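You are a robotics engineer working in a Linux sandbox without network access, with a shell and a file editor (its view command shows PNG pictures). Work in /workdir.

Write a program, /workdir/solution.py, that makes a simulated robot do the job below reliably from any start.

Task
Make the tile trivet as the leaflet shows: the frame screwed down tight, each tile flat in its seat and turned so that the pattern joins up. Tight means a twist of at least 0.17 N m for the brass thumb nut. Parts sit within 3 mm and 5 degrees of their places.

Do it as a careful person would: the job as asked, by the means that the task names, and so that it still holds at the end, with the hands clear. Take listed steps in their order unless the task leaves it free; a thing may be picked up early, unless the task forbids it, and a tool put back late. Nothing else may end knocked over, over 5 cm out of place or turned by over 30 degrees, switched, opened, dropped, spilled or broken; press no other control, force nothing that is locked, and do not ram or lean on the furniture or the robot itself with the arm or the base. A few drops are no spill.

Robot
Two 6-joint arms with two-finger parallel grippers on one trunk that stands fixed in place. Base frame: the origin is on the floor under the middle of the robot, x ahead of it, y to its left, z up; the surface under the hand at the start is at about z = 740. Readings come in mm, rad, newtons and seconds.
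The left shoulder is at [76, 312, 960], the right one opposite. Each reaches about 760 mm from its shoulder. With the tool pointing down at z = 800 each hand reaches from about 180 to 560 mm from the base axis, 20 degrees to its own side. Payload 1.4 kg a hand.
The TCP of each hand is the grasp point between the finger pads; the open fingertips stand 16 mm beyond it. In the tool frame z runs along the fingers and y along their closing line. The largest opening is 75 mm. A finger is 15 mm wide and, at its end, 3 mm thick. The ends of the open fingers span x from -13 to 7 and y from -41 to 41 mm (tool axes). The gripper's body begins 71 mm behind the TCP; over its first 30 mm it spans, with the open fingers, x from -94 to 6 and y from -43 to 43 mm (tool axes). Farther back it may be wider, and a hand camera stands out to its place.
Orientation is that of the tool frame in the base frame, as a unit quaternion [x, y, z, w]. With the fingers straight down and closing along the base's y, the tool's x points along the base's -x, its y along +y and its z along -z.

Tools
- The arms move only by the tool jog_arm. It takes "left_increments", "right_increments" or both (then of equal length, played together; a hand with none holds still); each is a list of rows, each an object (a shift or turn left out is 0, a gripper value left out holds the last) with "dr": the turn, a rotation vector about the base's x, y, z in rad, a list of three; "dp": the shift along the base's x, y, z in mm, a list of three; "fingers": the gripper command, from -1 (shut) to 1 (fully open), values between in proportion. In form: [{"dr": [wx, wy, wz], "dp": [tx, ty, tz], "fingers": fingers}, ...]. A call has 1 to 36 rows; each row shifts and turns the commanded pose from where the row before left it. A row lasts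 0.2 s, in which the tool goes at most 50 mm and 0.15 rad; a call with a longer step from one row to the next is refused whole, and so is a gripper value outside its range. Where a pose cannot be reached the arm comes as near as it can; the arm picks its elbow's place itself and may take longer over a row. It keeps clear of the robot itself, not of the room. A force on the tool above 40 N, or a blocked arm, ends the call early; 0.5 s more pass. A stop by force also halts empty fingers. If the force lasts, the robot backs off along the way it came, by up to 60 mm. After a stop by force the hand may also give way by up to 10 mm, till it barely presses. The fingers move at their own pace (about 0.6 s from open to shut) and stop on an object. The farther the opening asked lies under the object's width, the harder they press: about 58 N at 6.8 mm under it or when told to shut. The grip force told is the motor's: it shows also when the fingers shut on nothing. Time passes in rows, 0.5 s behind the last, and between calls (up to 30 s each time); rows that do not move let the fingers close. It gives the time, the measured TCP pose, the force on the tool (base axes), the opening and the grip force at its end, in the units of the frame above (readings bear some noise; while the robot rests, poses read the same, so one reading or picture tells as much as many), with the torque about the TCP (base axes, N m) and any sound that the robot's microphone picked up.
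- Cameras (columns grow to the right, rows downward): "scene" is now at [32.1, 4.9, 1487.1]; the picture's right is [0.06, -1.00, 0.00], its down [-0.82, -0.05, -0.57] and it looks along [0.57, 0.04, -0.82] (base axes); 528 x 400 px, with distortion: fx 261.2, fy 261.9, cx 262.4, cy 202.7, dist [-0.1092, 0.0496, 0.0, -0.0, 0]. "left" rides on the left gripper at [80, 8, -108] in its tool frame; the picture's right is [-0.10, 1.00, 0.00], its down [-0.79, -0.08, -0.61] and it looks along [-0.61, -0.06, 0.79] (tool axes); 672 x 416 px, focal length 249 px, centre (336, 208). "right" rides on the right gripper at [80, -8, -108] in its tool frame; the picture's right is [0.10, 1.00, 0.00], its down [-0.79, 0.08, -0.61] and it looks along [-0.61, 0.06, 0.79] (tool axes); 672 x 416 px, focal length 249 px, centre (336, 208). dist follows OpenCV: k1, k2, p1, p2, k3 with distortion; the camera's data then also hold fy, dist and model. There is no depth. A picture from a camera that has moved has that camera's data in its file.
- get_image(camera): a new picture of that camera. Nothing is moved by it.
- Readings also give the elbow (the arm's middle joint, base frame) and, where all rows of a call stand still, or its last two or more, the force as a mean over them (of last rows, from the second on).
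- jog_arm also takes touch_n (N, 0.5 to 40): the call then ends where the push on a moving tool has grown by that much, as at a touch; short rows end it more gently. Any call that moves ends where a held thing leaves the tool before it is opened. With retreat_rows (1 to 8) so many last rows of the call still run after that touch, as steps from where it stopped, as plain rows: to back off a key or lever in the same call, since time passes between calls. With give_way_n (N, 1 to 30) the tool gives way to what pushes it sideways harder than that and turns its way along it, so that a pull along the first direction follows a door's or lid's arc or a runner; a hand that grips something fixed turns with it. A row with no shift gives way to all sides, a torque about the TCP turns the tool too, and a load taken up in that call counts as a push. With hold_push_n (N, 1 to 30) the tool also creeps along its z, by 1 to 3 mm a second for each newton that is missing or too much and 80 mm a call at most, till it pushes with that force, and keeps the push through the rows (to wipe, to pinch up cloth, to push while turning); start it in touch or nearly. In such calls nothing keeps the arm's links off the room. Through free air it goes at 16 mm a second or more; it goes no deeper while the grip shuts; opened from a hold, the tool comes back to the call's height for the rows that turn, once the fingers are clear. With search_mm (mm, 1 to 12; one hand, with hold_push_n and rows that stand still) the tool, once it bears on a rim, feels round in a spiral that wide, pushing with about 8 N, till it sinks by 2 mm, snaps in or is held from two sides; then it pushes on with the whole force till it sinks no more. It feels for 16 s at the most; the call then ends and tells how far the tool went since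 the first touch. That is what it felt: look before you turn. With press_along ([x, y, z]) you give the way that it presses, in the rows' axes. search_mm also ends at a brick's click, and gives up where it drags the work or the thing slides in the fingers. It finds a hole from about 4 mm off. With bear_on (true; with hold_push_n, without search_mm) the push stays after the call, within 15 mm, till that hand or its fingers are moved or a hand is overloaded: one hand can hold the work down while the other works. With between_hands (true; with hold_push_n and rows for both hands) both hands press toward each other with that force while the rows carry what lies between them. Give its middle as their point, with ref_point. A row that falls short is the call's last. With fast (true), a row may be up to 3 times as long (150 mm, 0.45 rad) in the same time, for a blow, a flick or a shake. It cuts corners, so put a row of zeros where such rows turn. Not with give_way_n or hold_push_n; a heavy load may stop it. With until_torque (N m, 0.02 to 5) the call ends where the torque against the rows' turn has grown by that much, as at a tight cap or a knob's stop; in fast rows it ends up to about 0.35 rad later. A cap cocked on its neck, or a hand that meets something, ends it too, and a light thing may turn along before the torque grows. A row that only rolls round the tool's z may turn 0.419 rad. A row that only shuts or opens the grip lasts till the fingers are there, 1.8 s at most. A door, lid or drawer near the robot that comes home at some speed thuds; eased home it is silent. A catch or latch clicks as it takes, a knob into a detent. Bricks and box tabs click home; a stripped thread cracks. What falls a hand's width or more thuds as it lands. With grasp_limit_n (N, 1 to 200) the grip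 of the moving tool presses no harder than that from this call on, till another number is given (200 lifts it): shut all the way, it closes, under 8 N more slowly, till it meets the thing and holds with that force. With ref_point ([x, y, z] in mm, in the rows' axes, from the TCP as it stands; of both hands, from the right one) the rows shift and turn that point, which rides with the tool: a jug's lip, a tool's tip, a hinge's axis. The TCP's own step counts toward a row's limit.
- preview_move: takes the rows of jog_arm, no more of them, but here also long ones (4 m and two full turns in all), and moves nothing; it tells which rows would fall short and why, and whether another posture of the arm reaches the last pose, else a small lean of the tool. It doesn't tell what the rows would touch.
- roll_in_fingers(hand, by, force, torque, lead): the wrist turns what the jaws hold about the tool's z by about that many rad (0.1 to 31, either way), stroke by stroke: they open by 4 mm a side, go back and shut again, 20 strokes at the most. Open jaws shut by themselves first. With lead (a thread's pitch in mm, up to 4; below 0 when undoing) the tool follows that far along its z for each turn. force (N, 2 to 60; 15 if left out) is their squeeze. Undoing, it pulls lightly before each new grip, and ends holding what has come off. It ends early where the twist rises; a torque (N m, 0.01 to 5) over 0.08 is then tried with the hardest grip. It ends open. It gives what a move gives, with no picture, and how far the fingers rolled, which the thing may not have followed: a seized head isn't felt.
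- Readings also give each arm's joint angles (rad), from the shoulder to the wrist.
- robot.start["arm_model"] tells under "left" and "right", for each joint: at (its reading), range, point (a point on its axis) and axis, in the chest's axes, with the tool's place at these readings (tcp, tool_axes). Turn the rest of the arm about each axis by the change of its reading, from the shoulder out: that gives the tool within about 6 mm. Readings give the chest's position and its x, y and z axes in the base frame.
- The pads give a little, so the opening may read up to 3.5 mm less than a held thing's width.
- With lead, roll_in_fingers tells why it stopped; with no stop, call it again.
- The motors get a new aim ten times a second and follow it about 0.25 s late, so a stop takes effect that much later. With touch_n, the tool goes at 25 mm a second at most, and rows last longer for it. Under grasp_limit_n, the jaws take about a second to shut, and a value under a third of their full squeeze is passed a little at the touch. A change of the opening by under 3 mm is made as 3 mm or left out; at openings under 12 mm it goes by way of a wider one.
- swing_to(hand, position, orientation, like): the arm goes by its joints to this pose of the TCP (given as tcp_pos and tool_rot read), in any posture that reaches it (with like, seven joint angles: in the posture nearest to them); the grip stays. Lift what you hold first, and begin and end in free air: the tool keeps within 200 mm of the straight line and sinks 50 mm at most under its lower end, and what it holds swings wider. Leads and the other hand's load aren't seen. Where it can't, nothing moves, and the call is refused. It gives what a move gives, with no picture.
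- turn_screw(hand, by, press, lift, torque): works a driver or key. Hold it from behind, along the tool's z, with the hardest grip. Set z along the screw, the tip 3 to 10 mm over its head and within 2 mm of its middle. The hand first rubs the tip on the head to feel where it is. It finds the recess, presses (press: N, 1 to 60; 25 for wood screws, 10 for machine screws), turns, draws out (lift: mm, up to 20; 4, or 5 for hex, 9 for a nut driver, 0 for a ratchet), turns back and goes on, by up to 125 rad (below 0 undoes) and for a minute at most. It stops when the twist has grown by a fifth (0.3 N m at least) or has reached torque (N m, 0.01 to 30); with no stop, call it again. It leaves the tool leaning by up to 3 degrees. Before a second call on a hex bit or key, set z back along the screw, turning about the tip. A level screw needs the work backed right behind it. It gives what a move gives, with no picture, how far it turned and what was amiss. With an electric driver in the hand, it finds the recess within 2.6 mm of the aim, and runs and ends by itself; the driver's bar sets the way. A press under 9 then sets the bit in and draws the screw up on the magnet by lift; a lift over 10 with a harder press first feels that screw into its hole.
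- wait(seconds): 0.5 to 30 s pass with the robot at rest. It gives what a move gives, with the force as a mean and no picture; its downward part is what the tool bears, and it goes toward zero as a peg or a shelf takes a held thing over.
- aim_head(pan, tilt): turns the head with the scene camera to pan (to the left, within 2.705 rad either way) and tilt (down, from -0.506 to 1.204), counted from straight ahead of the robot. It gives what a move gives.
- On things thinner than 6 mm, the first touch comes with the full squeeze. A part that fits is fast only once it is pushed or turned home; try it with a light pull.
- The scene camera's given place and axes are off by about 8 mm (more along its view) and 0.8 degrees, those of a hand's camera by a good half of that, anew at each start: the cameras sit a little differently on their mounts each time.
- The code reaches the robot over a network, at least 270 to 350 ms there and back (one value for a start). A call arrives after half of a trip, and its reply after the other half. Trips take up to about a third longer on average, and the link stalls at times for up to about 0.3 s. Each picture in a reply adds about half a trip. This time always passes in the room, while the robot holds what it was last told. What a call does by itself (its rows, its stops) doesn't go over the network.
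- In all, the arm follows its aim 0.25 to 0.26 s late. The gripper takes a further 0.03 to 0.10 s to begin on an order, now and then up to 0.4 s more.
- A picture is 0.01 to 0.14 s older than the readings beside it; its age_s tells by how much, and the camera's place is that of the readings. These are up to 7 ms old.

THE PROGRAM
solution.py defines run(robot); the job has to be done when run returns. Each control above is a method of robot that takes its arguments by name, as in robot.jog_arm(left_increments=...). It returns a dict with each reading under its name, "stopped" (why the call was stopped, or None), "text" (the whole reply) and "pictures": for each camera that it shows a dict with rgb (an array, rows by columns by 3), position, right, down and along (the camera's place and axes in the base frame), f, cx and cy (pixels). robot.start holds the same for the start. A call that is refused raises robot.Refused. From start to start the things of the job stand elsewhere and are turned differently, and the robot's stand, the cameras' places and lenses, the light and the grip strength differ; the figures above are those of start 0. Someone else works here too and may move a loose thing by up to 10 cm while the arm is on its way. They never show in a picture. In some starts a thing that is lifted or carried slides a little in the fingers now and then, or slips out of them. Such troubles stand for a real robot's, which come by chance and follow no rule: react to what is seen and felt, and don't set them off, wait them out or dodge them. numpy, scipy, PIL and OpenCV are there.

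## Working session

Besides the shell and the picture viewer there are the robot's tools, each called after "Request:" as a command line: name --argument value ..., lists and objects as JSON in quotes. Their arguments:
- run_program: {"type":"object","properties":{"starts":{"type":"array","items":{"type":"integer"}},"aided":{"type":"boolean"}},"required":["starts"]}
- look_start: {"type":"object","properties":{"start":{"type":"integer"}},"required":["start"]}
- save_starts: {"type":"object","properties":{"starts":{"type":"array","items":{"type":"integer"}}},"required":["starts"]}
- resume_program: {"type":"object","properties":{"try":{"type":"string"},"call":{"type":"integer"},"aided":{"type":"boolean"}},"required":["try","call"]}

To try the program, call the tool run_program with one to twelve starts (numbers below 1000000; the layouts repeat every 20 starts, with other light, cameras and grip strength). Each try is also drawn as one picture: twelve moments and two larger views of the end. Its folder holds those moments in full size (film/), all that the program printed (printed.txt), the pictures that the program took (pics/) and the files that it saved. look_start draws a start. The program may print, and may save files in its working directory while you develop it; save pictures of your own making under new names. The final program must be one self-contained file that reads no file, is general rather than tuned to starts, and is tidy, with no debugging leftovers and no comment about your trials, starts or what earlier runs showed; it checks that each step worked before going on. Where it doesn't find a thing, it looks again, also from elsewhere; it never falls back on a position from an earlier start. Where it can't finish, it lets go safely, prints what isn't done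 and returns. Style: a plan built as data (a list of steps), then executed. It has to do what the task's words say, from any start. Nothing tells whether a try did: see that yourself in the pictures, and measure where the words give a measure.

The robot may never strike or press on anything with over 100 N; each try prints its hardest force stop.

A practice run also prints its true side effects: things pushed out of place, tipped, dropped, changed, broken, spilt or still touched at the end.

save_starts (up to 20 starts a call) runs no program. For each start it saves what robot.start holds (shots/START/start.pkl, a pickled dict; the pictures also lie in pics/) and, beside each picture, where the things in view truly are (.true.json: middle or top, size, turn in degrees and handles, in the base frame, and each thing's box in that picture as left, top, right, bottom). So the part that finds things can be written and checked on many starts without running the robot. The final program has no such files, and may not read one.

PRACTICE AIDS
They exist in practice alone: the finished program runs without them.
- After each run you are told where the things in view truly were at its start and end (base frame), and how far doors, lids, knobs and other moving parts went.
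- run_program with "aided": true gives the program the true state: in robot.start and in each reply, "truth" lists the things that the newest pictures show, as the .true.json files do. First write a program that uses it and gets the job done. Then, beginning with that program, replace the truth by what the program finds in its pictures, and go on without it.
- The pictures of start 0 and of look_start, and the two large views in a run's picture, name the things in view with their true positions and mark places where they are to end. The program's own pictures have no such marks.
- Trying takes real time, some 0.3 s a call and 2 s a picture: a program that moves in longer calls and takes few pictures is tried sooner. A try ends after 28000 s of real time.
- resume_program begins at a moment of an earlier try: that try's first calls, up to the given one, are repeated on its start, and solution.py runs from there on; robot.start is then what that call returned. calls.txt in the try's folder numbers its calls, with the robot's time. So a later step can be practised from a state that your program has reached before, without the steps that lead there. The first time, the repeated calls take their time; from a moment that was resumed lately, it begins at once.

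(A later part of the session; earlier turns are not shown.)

```bash
cd /workdir && cat src/f_hand.py src/g_route.py src/h_plan.py src/k_run.py
```

```text
# ---------------------------------------------------------------- a hand with its camera

SAFE_Z = 805.0  # clear of everything on the bench
BULK = np.array([[83, 0, -112, 18], [-44, 0, -120, 58], [-44, 0, -166, 55], [-44, 0, -230, 55]]  # camera, body, wrist: x, y, z, radius
                + [[x, y, -79, 12] for x in range(-86, 0, 14) for y in (-35, 35)])  # the body's front edges
PARKING = {"left": 400.0, "right": -490.0}  # y at which a hand waits, out of the scene camera's view
BODY_ROW = 270  # from this row on a hand's picture shows the gripper's body
COARSE, FINE = ((2, 6), (1, 5), (1, 3)), ((1, 4), (1, 3))


@functools.lru_cache(16)
def hand_points(opening):
    """Points on the fingers' lower edges and balls for the rest of the hand, with their radii."""
    z = np.array([16, 13, 10, 6, 2, -4, -12.9])
    share = (16 - z) / 28.9
    near = np.c_[6 + 0 * z, 1.92 + 5.44 * share, z]
    far = np.c_[-5 - 26.5 * share, 1.92 + 1.1 * share, z]
    outer = np.r_[near, far, [[0.5, 1.92, 16], [6, 16, -35], [6, 26, -57], [-69, 10, -57]]]
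    one = np.r_[outer, outer[:15] * [1, 0, 1]] + [0, opening / 2, 0]
    return np.r_[one, one * [1, -1, 1], BULK[:, :3]], np.r_[np.zeros(2 * len(one)), BULK[:, 3]]


@functools.cache
def surface_of(kind):
    """Points along a part's edges."""
    if kind is NUT:
        return np.r_[circle(0, 0, -8, 7.4), circle(0, 0, -3, 11), circle(0, 0, 8, 11)]
    along = np.linspace(-0.5, 0.5, kind.size[0] // 5)
    edges = [(t, s) for t in along for s in (-0.5, 0.5)] + [(s, t) for t in np.linspace(-0.5, 0.5, 10) for s in (-0.5, 0.5)]
    return np.array([(x, y, z) for x, y in edges for z in (-0.5, 0.5)]) * kind.size


def prior_in(frame, mm, degrees):
    """The information on a pose that is known so well along and about the axes of a frame."""
    weight = tolerance(frame, mm, degrees)
    return weight.T @ weight


class Hand(Arm):
    """An arm that sees: it knows where its camera sits and where the part in its fingers is."""

    def __init__(self, robot, name):
        super().__init__(robot, name)
        self.mount = inv(forward(name, self.q)) @ make_view(robot.start["pictures"][name]).camera
        self.parking = PARKING[name]
        self.sightings = []  # (joints, fit of the base)
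        self.board = None  # the base's pose as last seen from about here
        self.held, self.hold = None, None  # the part, and its pose in the tool's frame

    def picture(self):
        view = make_view(self.robot.get_image(camera=self.name)["pictures"][self.name])
        view.camera = self.tool @ self.mount
        view.clear[BODY_ROW:] = False
        return view

    def look(self):
        """A picture with the fingers masked out."""
        view = self.picture()
        fingers = np.zeros(view.clear.shape, np.uint8)
        for points in finger_points(self.opening):
            outline = cv2.convexHull(np.float32(view.project(apply(inv(self.mount), points))))
            cv2.fillConvexPoly(fingers, np.int32(np.rint(outline)), 1)
        view.clear &= cv2.dilate(fingers, np.ones((3, 3))) == 0
        return view

    def find_mount(self):
        """Finds the camera's true place from where it sees the open fingers."""
        view, faces = self.picture(), finger_faces(self.opening)
        nominal = inv(self.mount)
        found = fit(view, search(view, nominal, faces, 24, 2), faces, loose_prior(5, 0.5), COARSE, expected=nominal)
        if found.agree < 0.6:
            raise Trouble(f"the {self.name} camera does not show the fingers clearly")
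        self.mount = inv(found.T)

    def calibrate(self, board):
        """Fits the arm's own errors to the sightings of the base."""
        spread = np.r_[np.full(6, 0.03), 0.02, 0.02, 20, 20, 4, np.full(3, 0.004)]
        slack = np.diag(np.r_[np.full(3, 1.0), np.full(3, 0.003)] ** 2)
        weights = [np.linalg.cholesky(np.linalg.inv(found.cov + slack)).T for _, found in self.sightings]

        def mount_for(c):
            return pose(TIP) @ turn(*c[11:]) @ pose(-TIP) @ self.mount

        def errors(x):
            c = x * spread
            return np.concatenate([x] + [weight @ gap(inv(self.true_pose(q, c[:11]) @ mount_for(c)) @ board, found.T)
                                         for weight, (q, found) in zip(weights, self.sightings)])

        best = least_squares(errors, np.zeros(14), loss="soft_l1", f_scale=2).x * spread
        self.calibration = best[:11]
        return mount_for(best)

    def lowest(self, T):
        """The height of the lowest point of the hand and its load at a tool pose."""
        points, radii = hand_points(self.opening)
        heights = apply(T, points)[:, 2] - radii
        if self.held:
            heights = np.r_[heights, apply(T @ self.hold, surface_of(self.held.kind))[:, 2]]
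        return heights.min()

    def raised(self, T):
        return shift(z=max(0.0, SAFE_Z - self.lowest(T))) @ T

    def reach(self, goal, opening=None, step=12.0):
        self.follow(self.line(self.tool, goal, step), opening)

    def travel(self, goal, opening=None):
        """Up, across above everything on the bench, and down to the goal."""
        start, self.board = self.tool, None
        above_start, above_goal = self.raised(start), self.raised(goal)
        first, last = self.joints_for(above_start), self.joints_for(above_goal)
        count = int(max(np.abs(last - first) / [0.07, 0.07, 0.07, 0.12, 0.12, 0.12])) + 2
        shares = (1 - np.cos(np.linspace(0, np.pi, count + 1)[1:])) / 4 + np.linspace(0, 0.5, count + 1)[1:]
        across = [self.joints_for(self.raised(self.true_pose(first + (last - first) * share))) for share in shares]
        up = self.line(start, above_start, 20) if above_start[2, 3] > start[2, 3] else []
        down = self.line(above_goal, goal, 15) if above_goal[2, 3] > goal[2, 3] else []
        self.follow(up + across + down, opening, len(up))

    def park(self):
        goal = hand_pose((240, self.parking, 985), 0.3 * SIDE[self.name], 15 * DEG)
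        if norm(gap(goal, self.tool)[:3]) > 25:
            self.travel(goal, None if self.held else FULL_OPENING)

# ---------------------------------------------------------------- choosing hands, grips and routes


@dataclass(eq=False)
class Part:
    """A part and its pose as last seen; seat is where it has been fitted, astray that it may lie on others."""
    kind: Kind
    T: np.ndarray
    seat: object = None
    failures: int = 0
    astray: bool = False


@dataclass
class Gate:
    """A narrow place on the way into a seat: its offset in the base's axes, and the error that it allows."""
    x: float
    y: float
    height: float
    room: float

    def over(self, place):
        return shift(self.x, self.y, self.height) @ place


@dataclass(eq=False)
class Seat:
    """Where a part belongs, in the base's frame; stop is the height down to which it merely slides."""
    name: str
    kind: Kind
    T: np.ndarray
    gates: list
    stop: float = 0.0


@dataclass(eq=False)
class Grip:
    """The tool's pose in a part's frame; a rough grip is not square and only good for fetching."""
    tool: np.ndarray
    width: float
    cost: float
    rough: bool = False

    @property
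    def opening(self):
        return min(self.width + 14, FULL_OPENING)


@functools.cache
def grips_for(kind):
    """The ways to hold a part, leaving out those that its symmetry repeats."""
    made = []

    def add(azimuth, lean, back, height, cost=0.0):
        tip = (-back - 6 * max(0, 1 - lean / 45), 0, height - kind.size[2] / 2)
        tool = turn(z=azimuth * DEG) @ hand_pose(tip, 0, lean * DEG)
        made.append(Grip(tool, kind.size[1], cost + ((lean - 12) / 25) ** 2))

    if kind in RAILS:
        for lean, back in itertools.product((10, 22, 34, 44), (27, 42, 60)):
            add(0, lean, back, 2.6, (back / 50) ** 2)
    elif kind is NUT:
        for lean in (0, 12, 24, 33, 40, 44, 48):
            add(0, lean, 0, 5.5)
        for angle in (-37, -49, -70, -135, -156, 100, 127):  # from all round, for a nut that has fallen over
            made.append(Grip(shift(z=2.5) @ turn(y=-angle * DEG) @ FINGERS_DOWN @ shift(-1.5, 0, -11.5), kind.size[1], 1.0, True))
        for azimuth, lean in itertools.product((-90, 90), (12, 33, 44)):  # by its two ends
            tool = turn(y=np.pi / 2) @ turn(z=azimuth * DEG) @ hand_pose((lean / 7.5 - 6, 0, -5), 0, lean * DEG)
            made.append(Grip(tool, kind.size[2], 2.0, True))
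    else:
        for azimuth in range(0, round(kind.period / DEG), 90):
            for lean, back, height in itertools.product((0, 12, 24, 33, 40, 46), (0, 10), (4.5, 7.5)):
                add(azimuth, lean, back, height, back / 8 + (height > 5) * 0.7)
    return made


class Obstacles:
    """Boxes, given as (pose, half sizes), that a hand has to stay clear of."""

    def __init__(self, boxes):
        self.inverse = np.array([inv(T) for T, _ in boxes])
        self.half = np.array([half for _, half in boxes], float)

    def distances(self, points):
        local = np.einsum("nij,pj->npi", self.inverse[:, :3, :3], points) + self.inverse[:, None, :3, 3]
        beyond = np.abs(local) - self.half[:, None]
        return (np.linalg.norm(np.maximum(beyond, 0), axis=2) + np.minimum(beyond.max(2), 0)).min(0)

    def clearance(self, tool, opening):
        points, radii = hand_points(opening)
        return (self.distances(apply(tool, points)) - radii).min()


def fixture_boxes(board):
    def block(xs, ys, top):
        return board @ shift(np.mean(xs), np.mean(ys), top - BOARD_Z - 50), (np.ptp(xs) / 2, np.ptp(ys) / 2, 50)

    whole, half, jig = (-1000, 1000), (-BOARD_HALF, BOARD_HALF), (-BOARD_HALF - 10, BOARD_HALF + 10)
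    boxes = [block(whole, whole, TABLE_Z), block(MAT_X, MAT_Y, MAT_Z), block(half, half, BOARD_Z),
             block(jig, (-74, 74), MAT_Z + 6), block((-14, 14), jig, MAT_Z + 6)]
    for a, b in SIGNS:
        boxes.append(block((a * STUD - 4, a * STUD + 4), (b * STUD - 4, b * STUD + 4), BOARD_Z + STUD_HEIGHT))
    wall = (board @ shift(y=WALL_Y + 500), (1000, 500, 1000))
    return boxes + [block(xs, BATTENS_Y, BATTEN_TOP) for xs in BATTENS_X] + [wall]


def part_box(part):
    margin = 0 if part.seat else 2.5
    return part.T, np.array(part.kind.size) / 2 + [margin, margin, margin / 2]


def reach_cost(hand, tool):
    """Nothing in a comfortable posture, more near the joints' ends, infinite beyond them."""
    margin, elbow = hand.margin(tool), hand.joints_for(tool)[2]
    return np.inf if margin < 0.01 else 3 * max(0.0, 1 - margin / 0.3) ** 2 + 4 * max(0.0, (1 - elbow) / 0.4) ** 2


def on_side(T):
    return abs(T[2, 2]) < 0.6


def twins(kind, T):
    """The poses in which a part looks the same; of a nut on its side only those with a level y axis."""
    return [T @ turn(z=angle) for angle in np.arange(0, 2 * np.pi - 1e-6, np.pi if on_side(T) else kind.period)]


def tipped(kind):
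    """How a part may be tipped as it enters, with the cost: a rail can go on its studs a little aslant."""
    angles = [0] + [s * a for a in range(4, 21, 2) for s in (1, -1)] if kind is LIGHT_RAIL else [0]
    return [(shift(z=-5.5) @ turn(x=angle * DEG) @ shift(z=5.5), (angle / 11) ** 2) for angle in angles]


def drop_height(obstacles, tool, grip):
    """How far above its seat a part has to be let go for the opening fingers to stay clear."""
    return next((lift for lift in np.arange(0, 8, 0.5)
                 if obstacles.clearance(shift(z=lift) @ tool, grip.width + 5) > 0.7), np.inf)


def stroke_ends(hand, nut, tool):
    """How far the hand can swing about a nut's axis, its elbow well bent: back, and in the screwing sense."""
    def easy(angle):
        T = swung(nut, angle * DEG, tool)
        return hand.margin(T) > 0.12 and hand.joints_for(T)[2] > 0.78

    return [max(itertools.takewhile(lambda a: easy(sense * a), range(0, 101, 4)), default=0) * sense * DEG for sense in (1, -1)]


def screwing_grip(hands, stud):
    """The hand, and its pose in the middle of a stroke, that turn a nut in the longest easy strokes."""
    def worth(way):
        hand, tool = way
        return np.ptp(stroke_ends(hand, stud, tool)) - 0.3 * tilt_of(tool @ FINGERS_DOWN)

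    return max(((hand, pose(stud[:3, 3]) @ turn(z=bearing(hand.name, stud[:, 3])) @ grip.tool)
                for hand in hands for grip in grips_for(NUT) if not grip.rough), key=worth)


@dataclass
class Options:
    """For each hand and grip the cost of holding a part at a place, and the part's pose that is meant."""
    cost: np.ndarray
    poses: dict


def options(hands, kind, T, obstacles, seated=False):
    grips = grips_for(kind)
    found = Options(np.full((len(hands), len(grips)), np.inf), {})
    ways = itertools.product(enumerate(hands), enumerate(grips), twins(kind, T), tipped(kind)[:None if seated else 1])
    for (h, hand), (g, grip), place, (tip, cost) in ways:
        tool = place @ tip @ grip.tool
        if seated and grip.rough or np.cos(yaw_of(tool @ FINGERS_DOWN) - bearing(hand.name, tool[:, 3])) < -0.5:
            continue
        cost += reach_cost(hand, tool)
        if cost >= found.cost[h, g]:
            continue
        if not seated:
            clearance = obstacles.clearance(tool, grip.opening)
            cost += np.inf if clearance < 0.8 else max(0.0, 2.5 - clearance)
        elif kind is not NUT:
            cost += drop_height(obstacles, tool, grip) * 0.6
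        cost += 0.1 * (1 - np.cos(yaw_of(tool @ FINGERS_DOWN) - bearing(hand.name, tool[:, 3])))
        if cost < found.cost[h, g]:
            found.cost[h, g], found.poses[h, g] = cost, place
    return found


@dataclass
class Move:
    """One carry: take the part at start, and bring it to end, which may be its seat."""
    cost: float
    hand: Hand = None
    grip: Grip = None
    start: np.ndarray = None
    end: np.ndarray = None
    final: bool = False


def cheapest(kind, ways):
    return (ways.cost + [grip.cost for grip in grips_for(kind)]).min()


def best_move(hands, kind, here, there):
    grips = grips_for(kind)
    total = here.cost + there.cost + [grip.cost for grip in grips] + 3
    h, g = np.unravel_index(total.argmin(), total.shape)
    if not np.isfinite(total[h, g]):
        return Move(np.inf)
    return Move(total[h, g], hands[h], grips[g], here.poses[h, g], there.poses[h, g])


def first_move(hands, kind, here, seat, stops):
    """The first carry of the cheapest way to a seat, with up to two changes of grip on the table."""
    direct = best_move(hands, kind, here, seat)
    direct.final = True
    if direct.cost < 9:
        return direct
    stops = stops()
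    last = [best_move(hands, kind, stop, seat).cost for stop in stops]
    moves = [direct]
    for stop, rest in zip(stops, last):
        move = best_move(hands, kind, here, stop)
        move.cost += min([rest] + [best_move(hands, kind, stop, other).cost + cost for other, cost in zip(stops, last)])
        moves.append(move)
    return min(moves, key=lambda move: move.cost)

# ---------------------------------------------------------------- the seats

RAIL_TOP, LAP, THREAD = 11.0, 5.5, 5.5  # heights: the frame, its half laps, a nut that only sits on its thread


def rail_seat(name, x, y):
    """Light rails lie near and far, dark ones left and right; a dark one passes the laps best a little outward."""
    if x:
        return Seat(name, LIGHT_RAIL, shift(x * STUD, 0, LAP) @ turn(z=np.pi / 2), [Gate(0, 0, STUD_HEIGHT, 0.7)])
    return Seat(name, DARK_RAIL, shift(0, y * STUD, LAP), [Gate(0, 0, STUD_HEIGHT - LAP, 0.7), Gate(0, 0.4 * y, LAP, 0.9)])


def nut_seat(name, x, y):
    return Seat(name, NUT, shift(x * STUD, y * STUD, RAIL_TOP + 8), [Gate(0, 0, STUD_HEIGHT - RAIL_TOP - 0.7, 0.7)], THREAD)


def tile_seat(name, x, y):
    """An outer tile has to go between the frame and its neighbours before it gets to the ribs."""
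    kind = TILES[abs(x) + abs(y)]
    outward = np.arctan2(y, x) - (np.pi / 4 if kind is CORNER_TILE else 0)
    gates = [Gate(-1.2 * x, -1.2 * y, kind.size[2], 1.0)] if x or y else []
    return Seat(name, kind, shift(x * PITCH, y * PITCH, kind.size[2] / 2) @ turn(z=outward), gates)


RAIL_SEATS = [rail_seat("far rail", 1, 0), rail_seat("near rail", -1, 0), rail_seat("left rail", 0, 1), rail_seat("right rail", 0, -1)]
NUT_SEATS = [nut_seat("far left nut", 1, 1), nut_seat("far right nut", 1, -1),
             nut_seat("near left nut", -1, 1), nut_seat("near right nut", -1, -1)]
TILE_SEATS = [tile_seat("middle tile", 0, 0),
              tile_seat("far tile", 1, 0), tile_seat("left tile", 0, 1), tile_seat("right tile", 0, -1), tile_seat("near tile", -1, 0),
              tile_seat("far left tile", 1, 1), tile_seat("far right tile", 1, -1),
              tile_seat("near left tile", -1, 1), tile_seat("near right tile", -1, -1)]
SEATS = RAIL_SEATS + NUT_SEATS + TILE_SEATS

# ---------------------------------------------------------------- the plan

ATTEMPTS = 6


@dataclass
class Step:
    words: str
    action: object
    arguments: tuple = ()


def make_plan(job):
    """The leaflet's steps in their order, after getting to know the bench."""
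    plan = [Step("raise the hands", job.free_hands), Step("find the base", job.find_board)]
    plan += [Step(f"calibrate the {hand.name} hand", job.calibrate, (hand,)) for hand in job.hands]
    plan += [Step("fetch what lies behind the base", job.fetch_from_behind)]
    plan += [Step(f"put on the {seat.name}", job.install, (seat,)) for seat in RAIL_SEATS]
    for seat in NUT_SEATS:
        plan += [Step(f"put on the {seat.name}", job.install, (seat,)), Step(f"tighten the {seat.name}", job.tighten, (seat,))]
    plan += [Step(f"lay the {seat.name}", job.install, (seat,)) for seat in TILE_SEATS]
    return plan + [Step("check that the tiles lie flat", job.review)]


def carry_out(job, step):
    """Does a step, starting it afresh with free hands where it goes wrong; tells whether it is done."""
    for attempt in range(ATTEMPTS):
        try:
            if attempt:
                job.free_hands()
            step.action(*step.arguments)
            checkpoint(job, step.words)  # DEV
            return True
        except (Trouble, job.robot.Refused, np.linalg.LinAlgError, cv2.error) as trouble:
            log("TROUBLE", step.words, ":", trouble, "" if isinstance(trouble, Trouble) else traceback.format_exc())  # DEV
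            print(f"Could not {step.words}: {trouble}.")
    return False


def execute(job, plan):
    done = len(list(itertools.takewhile(lambda step: carry_out(job, step), plan)))
    last_steps = [Step("let go", job.free_hands), Step("take the hands away", job.give_room, (None,))]
    left = plan[done:] + [step for step in last_steps if not carry_out(job, step)]
    print("Not done: " + "; ".join(step.words for step in left) + "." if left else "The trivet is made.")


def run(robot):
    job = Assembler(robot)
    execute(job, make_plan(job))
```

```bash
cd /workdir && cat src/i_eyes.py src/e_spot.py
```

```text
# ---------------------------------------------------------------- keeping track of the bench

PARTS_LOW, PARTS_HIGH = np.array([190.0, -700.0]), np.array([790.0, 680.0])  # where loose parts are looked for
MAT_FACES = box(MAT_X, MAT_Y, (TABLE_Z - BOARD_Z, MAT_Z - BOARD_Z), MAT)
LEAST_SCORE = {MIDDLE_TILE: 0.2, EDGE_TILE: 0.2, CORNER_TILE: 0.3, LIGHT_RAIL: 0.3, DARK_RAIL: 0.3, NUT: 0.2}
VIEWPOINTS = ((0, 20, 80, 125), (0, 12, 0, 85), (50, 22, 4, 85), (45, 42, -6, 80), (0, 42, -30, 70), (-45, 42, -6, 80), (-50, 22, 4, 85))
SIDE_REST = 82 * DEG  # the tilt of a nut that has fallen over


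def apart(a, b):
    return norm(a[:2, 3] - b[:2, 3])


def overlap(a, b):
    """Whether two parts are too close to lie side by side, seen from above."""
    def spine(part):
        reach = (part.kind.size[0] - part.kind.size[1]) / 2
        return apply(part.T, np.outer(np.linspace(-reach, reach, 19), [1, 0, 0]))[:, :2]

    nearest = np.linalg.norm(spine(a)[:, None] - spine(b), axis=2).min()
    return nearest < 0.42 * (a.kind.size[1] + b.kind.size[1])


def clash(new, known):
    """Whether something that looks like a part is rather a known part, seen again or mistaken."""
    if not overlap(new, known):
        return False
    if not (new.astray or known.astray):
        return True
    if new.kind in RAILS and known.kind in RAILS:
        return abs(wrap(yaw_of(new.T) - yaw_of(known.T), np.pi)) < 8 * DEG
    if new.kind is NUT:
        return known.kind not in RAILS
    return known.kind in TILES and apart(new.T, known.T) < 12


def best_fit(fits, enough=0.75):
    """The first of the fits that is good enough; a later one has to be clearly better to count."""
    best = None
    for found in fits:
        if best is None or found.agree > best.agree + 0.04:
            best = found
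        if best.agree >= enough:
            break
    return best


class Bench:
    """What is known of the base and the parts, and the looking that keeps it up to date."""

    def __init__(self, robot):
        self.robot = robot
        self.hands = [Hand(robot, name) for name in SIDE]
        self.board, self.scene_camera = None, None
        self.parts, self.surveyed = [], False
        self.mistaken = []  # parts that a close look did not confirm

    def loose(self, kind=None):
        return [part for part in self.parts if not part.seat and kind in (None, part.kind)]

    def fitted(self, without=None):
        return [part for part in self.parts if part.seat and part is not without]

    def obstacles(self, *without):
        return Obstacles(fixture_boxes(self.board) + [part_box(part) for part in self.parts if part not in without])

    def give_room(self, hand):
        for other in self.hands:
            if other is not hand:
                other.park()

    # ------------------------------------------------------------ from above

    def scene_view(self):
        self.give_room(None)
        return make_view(self.robot.get_image(camera="scene")["pictures"]["scene"])

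    def find_board(self):
        """Finds the base from above; its known height then corrects the place of the scene camera."""
        for pan, tilt in (None, None), (0, 0.95), (0.3, 1.05), (-0.3, 1.05):
            if pan is not None:
                self.robot.aim_head(pan=pan, tilt=tilt)
            view = self.scene_view()
            score, T = spot(view, view.camera, BOARD, BOARD_Z, PARTS_LOW, PARTS_HIGH, 1)[0]
            if score > 0.4:
                break
        else:
            raise Trouble("the base is not to be seen")
        expected = inv(view.camera) @ T
        found = fit(view, expected, BOARD.faces + MAT_FACES, prior_in(expected, (9, 9, 9), (0.8, 0.8, 3)), COARSE, background=WOOD)
        log("board", score, T[:3, 3], found.agree, (view.camera @ found.T)[:3, 3])  # DEV
        seen = view.camera @ found.T
        self.board = pose((*seen[:2, 3], BOARD_Z)) @ turn(z=yaw_of(seen))
        self.scene_camera = self.board @ inv(found.T)
        self.hands[0].parking = self.board[1, 3] + WALL_Y - 110

    def follow_board(self, view):
        """Takes note if the base has slid over the table with its mat."""
        expected = inv(view.camera) @ self.board
        faces = self.assembly() + MAT_FACES
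        found = fit(view, expected, faces, prior_in(expected, (15, 15, 0.1), (0.02, 0.02, 3)), COARSE, background=WOOD)
        change = view.camera @ found.T @ inv(self.board)
        log("  board moved", show(gap(view.camera @ found.T, self.board)), round(found.agree, 2))  # DEV
        if found.agree > 0.5 and apart(change @ self.board, self.board) > 5:
            self.board = change @ self.board
            for part in self.fitted():
                part.T = change @ part.T

    def add_parts(self, view, before):
        """Adds the likeliest of the missing parts in a picture; before is what was believed of them."""
        eye = view.camera[:3, 3]
        for kind, least in LEAST_SCORE.items():
            missing = kind.count - sum(part.kind is kind for part in self.parts)
            if not missing:
                continue
            top, ranked = MAT_Z + kind.size[2] + 7 * (kind in RAILS) - 2, []
            for score, T in spot(view, view.camera, kind, top, PARTS_LOW, PARTS_HIGH, 30):
                flat = self.lying_flat(kind, T)
                flat[:2, 3] += (T[:2, 3] - eye[:2]) * (T[2, 3] - flat[2, 3]) / (eye[2] - top)
                part = Part(kind, flat)
                former = min((old for old in before if old.kind is kind), key=lambda old: apart(old.T, flat), default=None)
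                if former and apart(former.T, flat) < (150 if former.astray else 25):
                    part.failures, part.astray = former.failures, former.astray
                doubts = sum(old.kind is kind and apart(old.T, flat) < 15 for old in self.mistaken)
                if score > least and apply(inv(self.board), flat[:3, 3])[0] < MAT_X[1] + 5:
                    ranked.append((score * 0.5 ** doubts * (0.8 if any(overlap(part, other) for other in self.parts) else 1), part))
            for score, part in sorted(ranked, key=lambda pair: -pair[0]):
                if missing and not any(clash(part, other) for other in self.parts):
                    self.parts.append(part)
                    missing -= 1
                    log("  found", kind.name, round(score, 2), part.T[:3, 3], round(yaw_of(part.T) / DEG), "astray" * part.astray)  # DEV

    def survey(self):
        """Looks over the table for the parts that are not fitted yet, and for missing ones with the hands too."""
        if self.surveyed:
            return
        view, before = self.scene_view(), self.loose()
        view.camera = self.scene_camera
        self.follow_board(view)
        self.parts = self.fitted()
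        self.add_parts(view, before)
        for hand, aside in itertools.product(self.hands, (100, 400)):
            if len(self.parts) < len(SEATS):
                tip = (400, SIDE[hand.name] * aside, 900)
                self.give_room(hand)
                hand.travel(hand_pose(tip, bearing(hand.name, tip) / 2, 10 * DEG), FULL_OPENING)
                self.add_parts(hand.look(), before)
        self.surveyed = True

    # ------------------------------------------------------------ from close by

    def overlook(self, hand, swing, lean, away, height):
        """A view of the whole base from before it, swung round and leaning by so many degrees."""
        toward = bearing(hand.name, self.board[:3, 3])
        for back in range(away, 200, 20):
            tip = apply(pose(self.board[:3, 3]) @ turn(z=toward), (-back, 0, height))
            goal = hand_pose(tip, toward + swing * DEG, lean * DEG)
            if hand.margin(goal) > 0.12:
                break
        self.give_room(hand)
        hand.travel(goal, FULL_OPENING)
        return hand.look()

    def calibrate(self, hand):
        """Shows a hand's camera the base from several sides and learns the arm's errors from that."""
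        hand.find_mount()
        mount = hand.mount
        for swing, lean, away, height in VIEWPOINTS:
            view = self.overlook(hand, swing, lean, away, height)
            guess = search(view, inv(hand.tool @ mount) @ self.board, BOARD.faces, 64, 4, np.array([-4, 0, 4]) * DEG)
            found = fit(view, guess, BOARD.faces, loose_prior(20, 4), ((4, 5), (2, 6), (2, 4)) + FINE)
            log("cal", hand.name, swing, lean, round(found.agree, 2), found.count, show(gap(hand.tool @ mount @ found.T, self.board)))  # DEV
            if found.agree > 0.7:
                hand.sightings.append((hand.q, found))
                mount = hand.calibrate(self.board)
        log("calibration", hand.calibration * np.r_[np.full(8, 1000), 1, 1, 1], show(gap(mount, hand.mount)))  # DEV
        if len(hand.sightings) < 4:
            raise Trouble(f"the {hand.name} camera does not show the base clearly")
        hand.mount = mount

    def assembly(self, without=None):
        """The faces of the base with the rails and tiles on it."""
        parts = [part for part in self.fitted(without) if part.kind is not NUT]
        return BOARD.faces + [face for part in parts for face in placed(inv(self.board) @ part.T, part.kind.faces)]

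    def board_for(self, hand):
        return self.board if hand.board is None else hand.board

    def see_board(self, hand, view, loose=(), without=None):
        """The base's pose as this hand sees it now; loose are (pose, faces) pairs that lie in front of it."""
        expected, guess = inv(view.camera) @ self.board, inv(view.camera) @ self.board_for(hand)
        faces = self.assembly(without)
        nuts = [(inv(self.board) @ part.T, NUT.faces) for part in self.fitted(without) if part.kind is NUT]

        def fitted_from(start, prior, passes):
            return fit(view, start, faces, prior, passes, loose, [(start @ T, shape) for T, shape in nuts], expected=expected, lowest=-2.5)

        found = fitted_from(guess, loose_prior(3, 0.5), COARSE)
        if found.agree < 0.55:
            log("  board again", round(found.agree, 2))  # DEV
            again = fitted_from(search(view, expected, faces, 24, 2), loose_prior(5, 1), ((4, 4),) + COARSE)
            found = max(found, again, key=lambda f: f.agree)
        trace(hand, view, "board", found)  # DEV
        if found.agree < 0.45:
            raise Trouble("the base is not where it was")
        hand.board = view.camera @ found.T
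        return hand.board

    def see_part(self, hand, view, part, T, mm, degrees, passes=COARSE, shifted=False, depth=np.inf, shadowed=False):
        """Fits a part that is expected at T, so exactly along and about its axes, and in its distance.

        Shifted, it may be some way off; shadowed, a tile's lower edges are left out.
        """
        kind, guess, board = part.kind, inv(view.camera) @ T, inv(view.camera) @ self.board_for(hand)
        others = [(board, BOARD.faces + MAT_FACES)]
        others += [(board @ inv(self.board) @ other.T, other.kind.faces) for other in self.fitted(part)]
        start = guess
        if shifted:
            spins = (0,) if kind is NUT else np.array([-1, 0, 1]) * (2 if kind in RAILS else 9) * DEG
            start = search(view, guess, kind.faces, 30, 2, spins)
        ray = np.r_[guess[:3, 3], 0, 0, 0] / norm(guess[:3, 3])
        prior = prior_in(guess, mm, degrees) + np.outer(ray, ray) / depth ** 2
        return fit(view, start, kind.faces, prior, passes, others, background=WOOD, expected=guess,
                   lowest=-3.5 if shadowed and kind in TILES else -np.inf)

    def see_held(self, hand, view, anew=False):
        """Measures how the held part lies in the fingers; a small part's distance is only doubted once it has shifted."""
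        part, T = hand.held, hand.tool @ hand.hold
        sway = np.array([0.1, 0.1, 0.01] if part.kind is NUT else [1, 1, 1])
        found, steady = None, False
        if not anew and part.kind not in RAILS:
            found = self.see_part(hand, view, part, T, (1, 1, 1), 0.7 * sway, FINE, depth=0.02, shadowed=True)
            change = gap(view.camera @ found.T, T)
            steady = found.agree > 0.3 and norm(change[:3]) < 0.8 and norm(change[3:]) < 1.5 * DEG
        if not steady or found.agree < 0.5:
            trials = (1.5, 2, FINE, False), (4, 6, COARSE, False), (6, 10, COARSE, True)
            free = best_fit(self.see_part(hand, view, part, T, [mm] * 3, degrees * sway, passes, shifted, shadowed=not anew)
                            for mm, degrees, passes, shifted in trials)
            log("  held anew" if anew else "  held free", round(free.agree, 2), found and round(found.agree, 2), show(gap(hand.mount @ free.T, hand.hold))) if found or anew else 0  # DEV
            if not steady or free.agree > found.agree + 0.1:
                found, steady = free, False
        trace(hand, view, "held", found)  # DEV
        if not steady and (found.agree < 0.45 or abs((hand.mount @ found.T)[1, 3] - hand.hold[1, 3]) > 5):
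            raise Trouble(f"the {part.kind.name} is not to be seen in the fingers")
        hand.hold = hand.mount @ found.T

    def level_under(self, points):
        """The height of the table, the mat, the rack or the trivet at these points."""
        x, y, _ = apply(inv(self.board), points).T
        level = np.where((MAT_X[0] < x) & (x < MAT_X[1]) & (MAT_Y[0] < y) & (y < MAT_Y[1]), MAT_Z, TABLE_Z)
        for low, high in BATTENS_X:
            level[(low < x) & (x < high) & (BATTENS_Y[0] < y) & (y < BATTENS_Y[1])] = BATTEN_TOP
        level[np.maximum(abs(x), abs(y)) < BOARD_HALF] = BOARD_Z
        for part in self.fitted():
            half = np.array(part.kind.size) / 2
            inside = (np.abs(apply(inv(part.T), points)[:, :2]) < half[:2]).all(1)
            level[inside] = np.maximum(level[inside], part.T[2, 3] + half[2])
        return level

    def resting(self, kind, T):
        """A loose part's pose, raised or lowered to where it touches what is under it."""
        points = apply(T, surface_of(kind))
        return shift(z=(self.level_under(points) - points[:, 2]).max()) @ T

    def lying_flat(self, kind, T):
        """The pose of a part at about T if it lies flat."""
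        flat = pose(T[:3, 3]) @ turn(z=yaw_of(T))
        if kind in RAILS:
            return self.resting(kind, flat)
        return shift(z=self.level_under(T[None, :3, 3])[0] + kind.size[2] / 2 - T[2, 3]) @ flat

    def see_lying(self, hand, view, part, T):
        """Fits a loose part near T: as it was believed to lie or flat, if that explains the picture, else any way."""
        kind, flat = part.kind, self.lying_flat(part.kind, T)
        sway = np.array([0.1, 0.1, 0.01] if kind is NUT else [1, 0.4, 1] if kind in RAILS else [1, 1, 1])

        def tried(start, ways=(False, True), level=False):
            mm, degrees = ((8, 8, 2.5), sway * (0.7, 0.7, 8)) if level else ((8, 8, 4), sway * 8)
            if on_side(start):
                mm, degrees = (3, 8, 8), (8, 1, 0.1)
            return (self.see_part(hand, view, part, start, mm, degrees, shifted=shifted) for shifted in ways)

        def toppled(azimuth, angle):
            return self.resting(kind, pose(T[:3, 3]) @ turn(z=azimuth) @ turn(y=-angle))

        believed = toppled(np.arctan2(-T[1, 2], -T[0, 2]), SIDE_REST) if on_side(T) else T
        trials = [tried(believed)] if tilt_of(T) > 3 * DEG or part.astray else []
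        found = best_fit(itertools.chain(*trials, tried(flat, level=True), tried(flat)), 0.88)
        if found.agree > 0.85 or not (part.astray or kind is NUT):
            return found
        if kind is NUT:
            odd = [toppled(azimuth, SIDE_REST) for azimuth in np.arange(16) * np.pi / 8] + [toppled(0, np.pi)]
        else:
            odd = [self.resting(kind, flat @ turn(*(np.array(way) * sway * 16 * DEG)))
                   for way in ((0, 0, 0), (1, 0, 0), (-1, 0, 0), (0, 1, 0), (0, -1, 0))]
        other = max((found for start in odd for found in tried(start, (True,))), key=lambda f: f.agree)
        log("  odd", round(found.agree, 2), round(other.agree, 2), round(tilt_of(view.camera @ other.T) / DEG))  # DEV
        return other if other.agree > found.agree + 0.08 else found

    def inspect(self, hand, part):
        """Looks at a loose part from close by, and round about if it is not there."""
        view, kind = hand.look(), part.kind
        found = self.see_lying(hand, view, part, part.T)
        if found.agree < 0.62:
            log("  part again", round(found.agree, 2))  # DEV
            middle = part.T[:3, 3]
            others = [other for other in self.parts if other is not part and (other.kind is kind or kind is NUT)]
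            for score, T in spot(view, view.camera, kind, middle[2] + kind.size[2] / 2, middle[:2] - 170, middle[:2] + 170, 5):
                if score > 0.15 and not any(clash(Part(kind, T, astray=part.astray), other) for other in others):
                    found = best_fit((found, self.see_lying(hand, view, part, T)), 1)
        trace(hand, view, "part", found)  # DEV
        if found.agree < 0.55:
            self.mistaken.append(Part(kind, part.T))
            raise Lost(f"the {kind.name} is not where it was")
        part.T = min(twins(kind, view.camera @ found.T), key=lambda T: norm(gap(T, part.T)[3:]))

# ---------------------------------------------------------------- finding things anywhere in a picture

SURROUND = (160, 150, 140)  # between the mat's grey and the table's wood


def tones(rgb, blur):
    return opponent(np.log(rgb + 25), blur) * np.float32([0.7, 1, 1.5])


def from_above(view, camera, z, low, high, step):
    """The picture laid out on the level z: x runs down the rows, y along the columns."""
    x, y = (np.arange(a, b, step) for a, b in zip(low, high))
    points = apply(inv(camera), np.stack(np.broadcast_arrays(x[:, None], y, z), -1))
    pixels = view.project(points).astype(np.float32)
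    clear = cv2.remap(view.clear.astype(np.uint8), pixels, None, cv2.INTER_NEAREST) * (points[..., 2] > 20)
    return cv2.remap(view.rgb, pixels, None, cv2.INTER_LINEAR), clear > 0


@functools.cache
def templates(kind, step, border=6.0):
    """A thing from straight above at many turns: turn, tones, its own mask and that with a border."""
    reach = int((np.hypot(*kind.size[:2]) / 2 + 2 * border) / step)
    height, size = 5000.0, 2 * reach + 1
    K = np.array([[height / step, 0, reach], [0, height / step, reach], [0, 0, 1]])
    camera = pose((0, 0, height), [[0, 1, 0], [1, 0, 0], [0, 0, -1]])
    view = View(None, K, camera, np.ones((size, size), bool))
    angles = np.arange(0, kind.period - 1e-6, (4 if kind in RAILS else 15) * DEG)
    made = []
    for angle in np.arange(-20, 21, 4) * DEG if kind is BOARD else angles:
        drawn, _, owner = render(view, [(inv(camera) @ turn(z=angle), kind.faces)], 3, SURROUND)
        outside = cv2.distanceTransform((owner[1::3, 1::3] < 0).astype(np.uint8), cv2.DIST_L2, 3) * step
        made.append((angle, tones(drawn, 1.1), np.float32(outside == 0), np.float32(outside <= border)))
    return made


def spot(view, camera, kind, z, low, high, count):
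    """The likeliest places of a thing whose top is near the level z, as (score, pose) pairs."""
    step = 4.0 if kind is BOARD else 3.0 if kind in RAILS else 2.0
    rgb, clear = from_above(view, camera, z, low, high, step)
    seen = tones(rgb, 0.7)
    channels = cv2.split(seen)
    squares, hidden = (seen ** 2).sum(2), 1 - clear.astype(np.float32)
    best, best_angle = np.zeros((2,) + clear.shape, np.float32)

    def total(image, kernel):
        return cv2.filter2D(image, -1, kernel, borderType=cv2.BORDER_REPLICATE)

    for angle, model, body, mask in templates(kind, step):
        area = mask.sum()
        pattern = (model - (model * mask[..., None]).sum((0, 1)) / area) * mask[..., None]
        own = (pattern ** 2).sum()
        dot = sum(total(a, b) for a, b in zip(channels, cv2.split(pattern)))
        power = total(squares, mask) - (total(seen, mask) ** 2).sum(2) / area
        hue = (total(seen, body) - (model * body[..., None]).sum((0, 1)) * np.float32([1, 0.88, 0.7])) / body.sum()
        score = dot / np.sqrt(own * (np.maximum(power, 0) + 0.15 * own))
        score *= np.exp(-((hue / np.float32([0.8, 0.4, 0.4])) ** 2).sum(2)) * (1 - total(hidden, mask) / area)
        best_angle[score > best] = angle
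        best = np.maximum(best, score)
    found = []
    for _ in range(count):
        row, col = np.unravel_index(best.argmax(), best.shape)
        T = shift(low[0] + row * step, low[1] + col * step, z - kind.size[2] / 2) @ turn(z=best_angle[row, col])
        found.append((float(best[row, col]), T))
        cv2.circle(best, (int(col), int(row)), int(0.9 * kind.size[1] / step), 0.0, -1)
    return found
```

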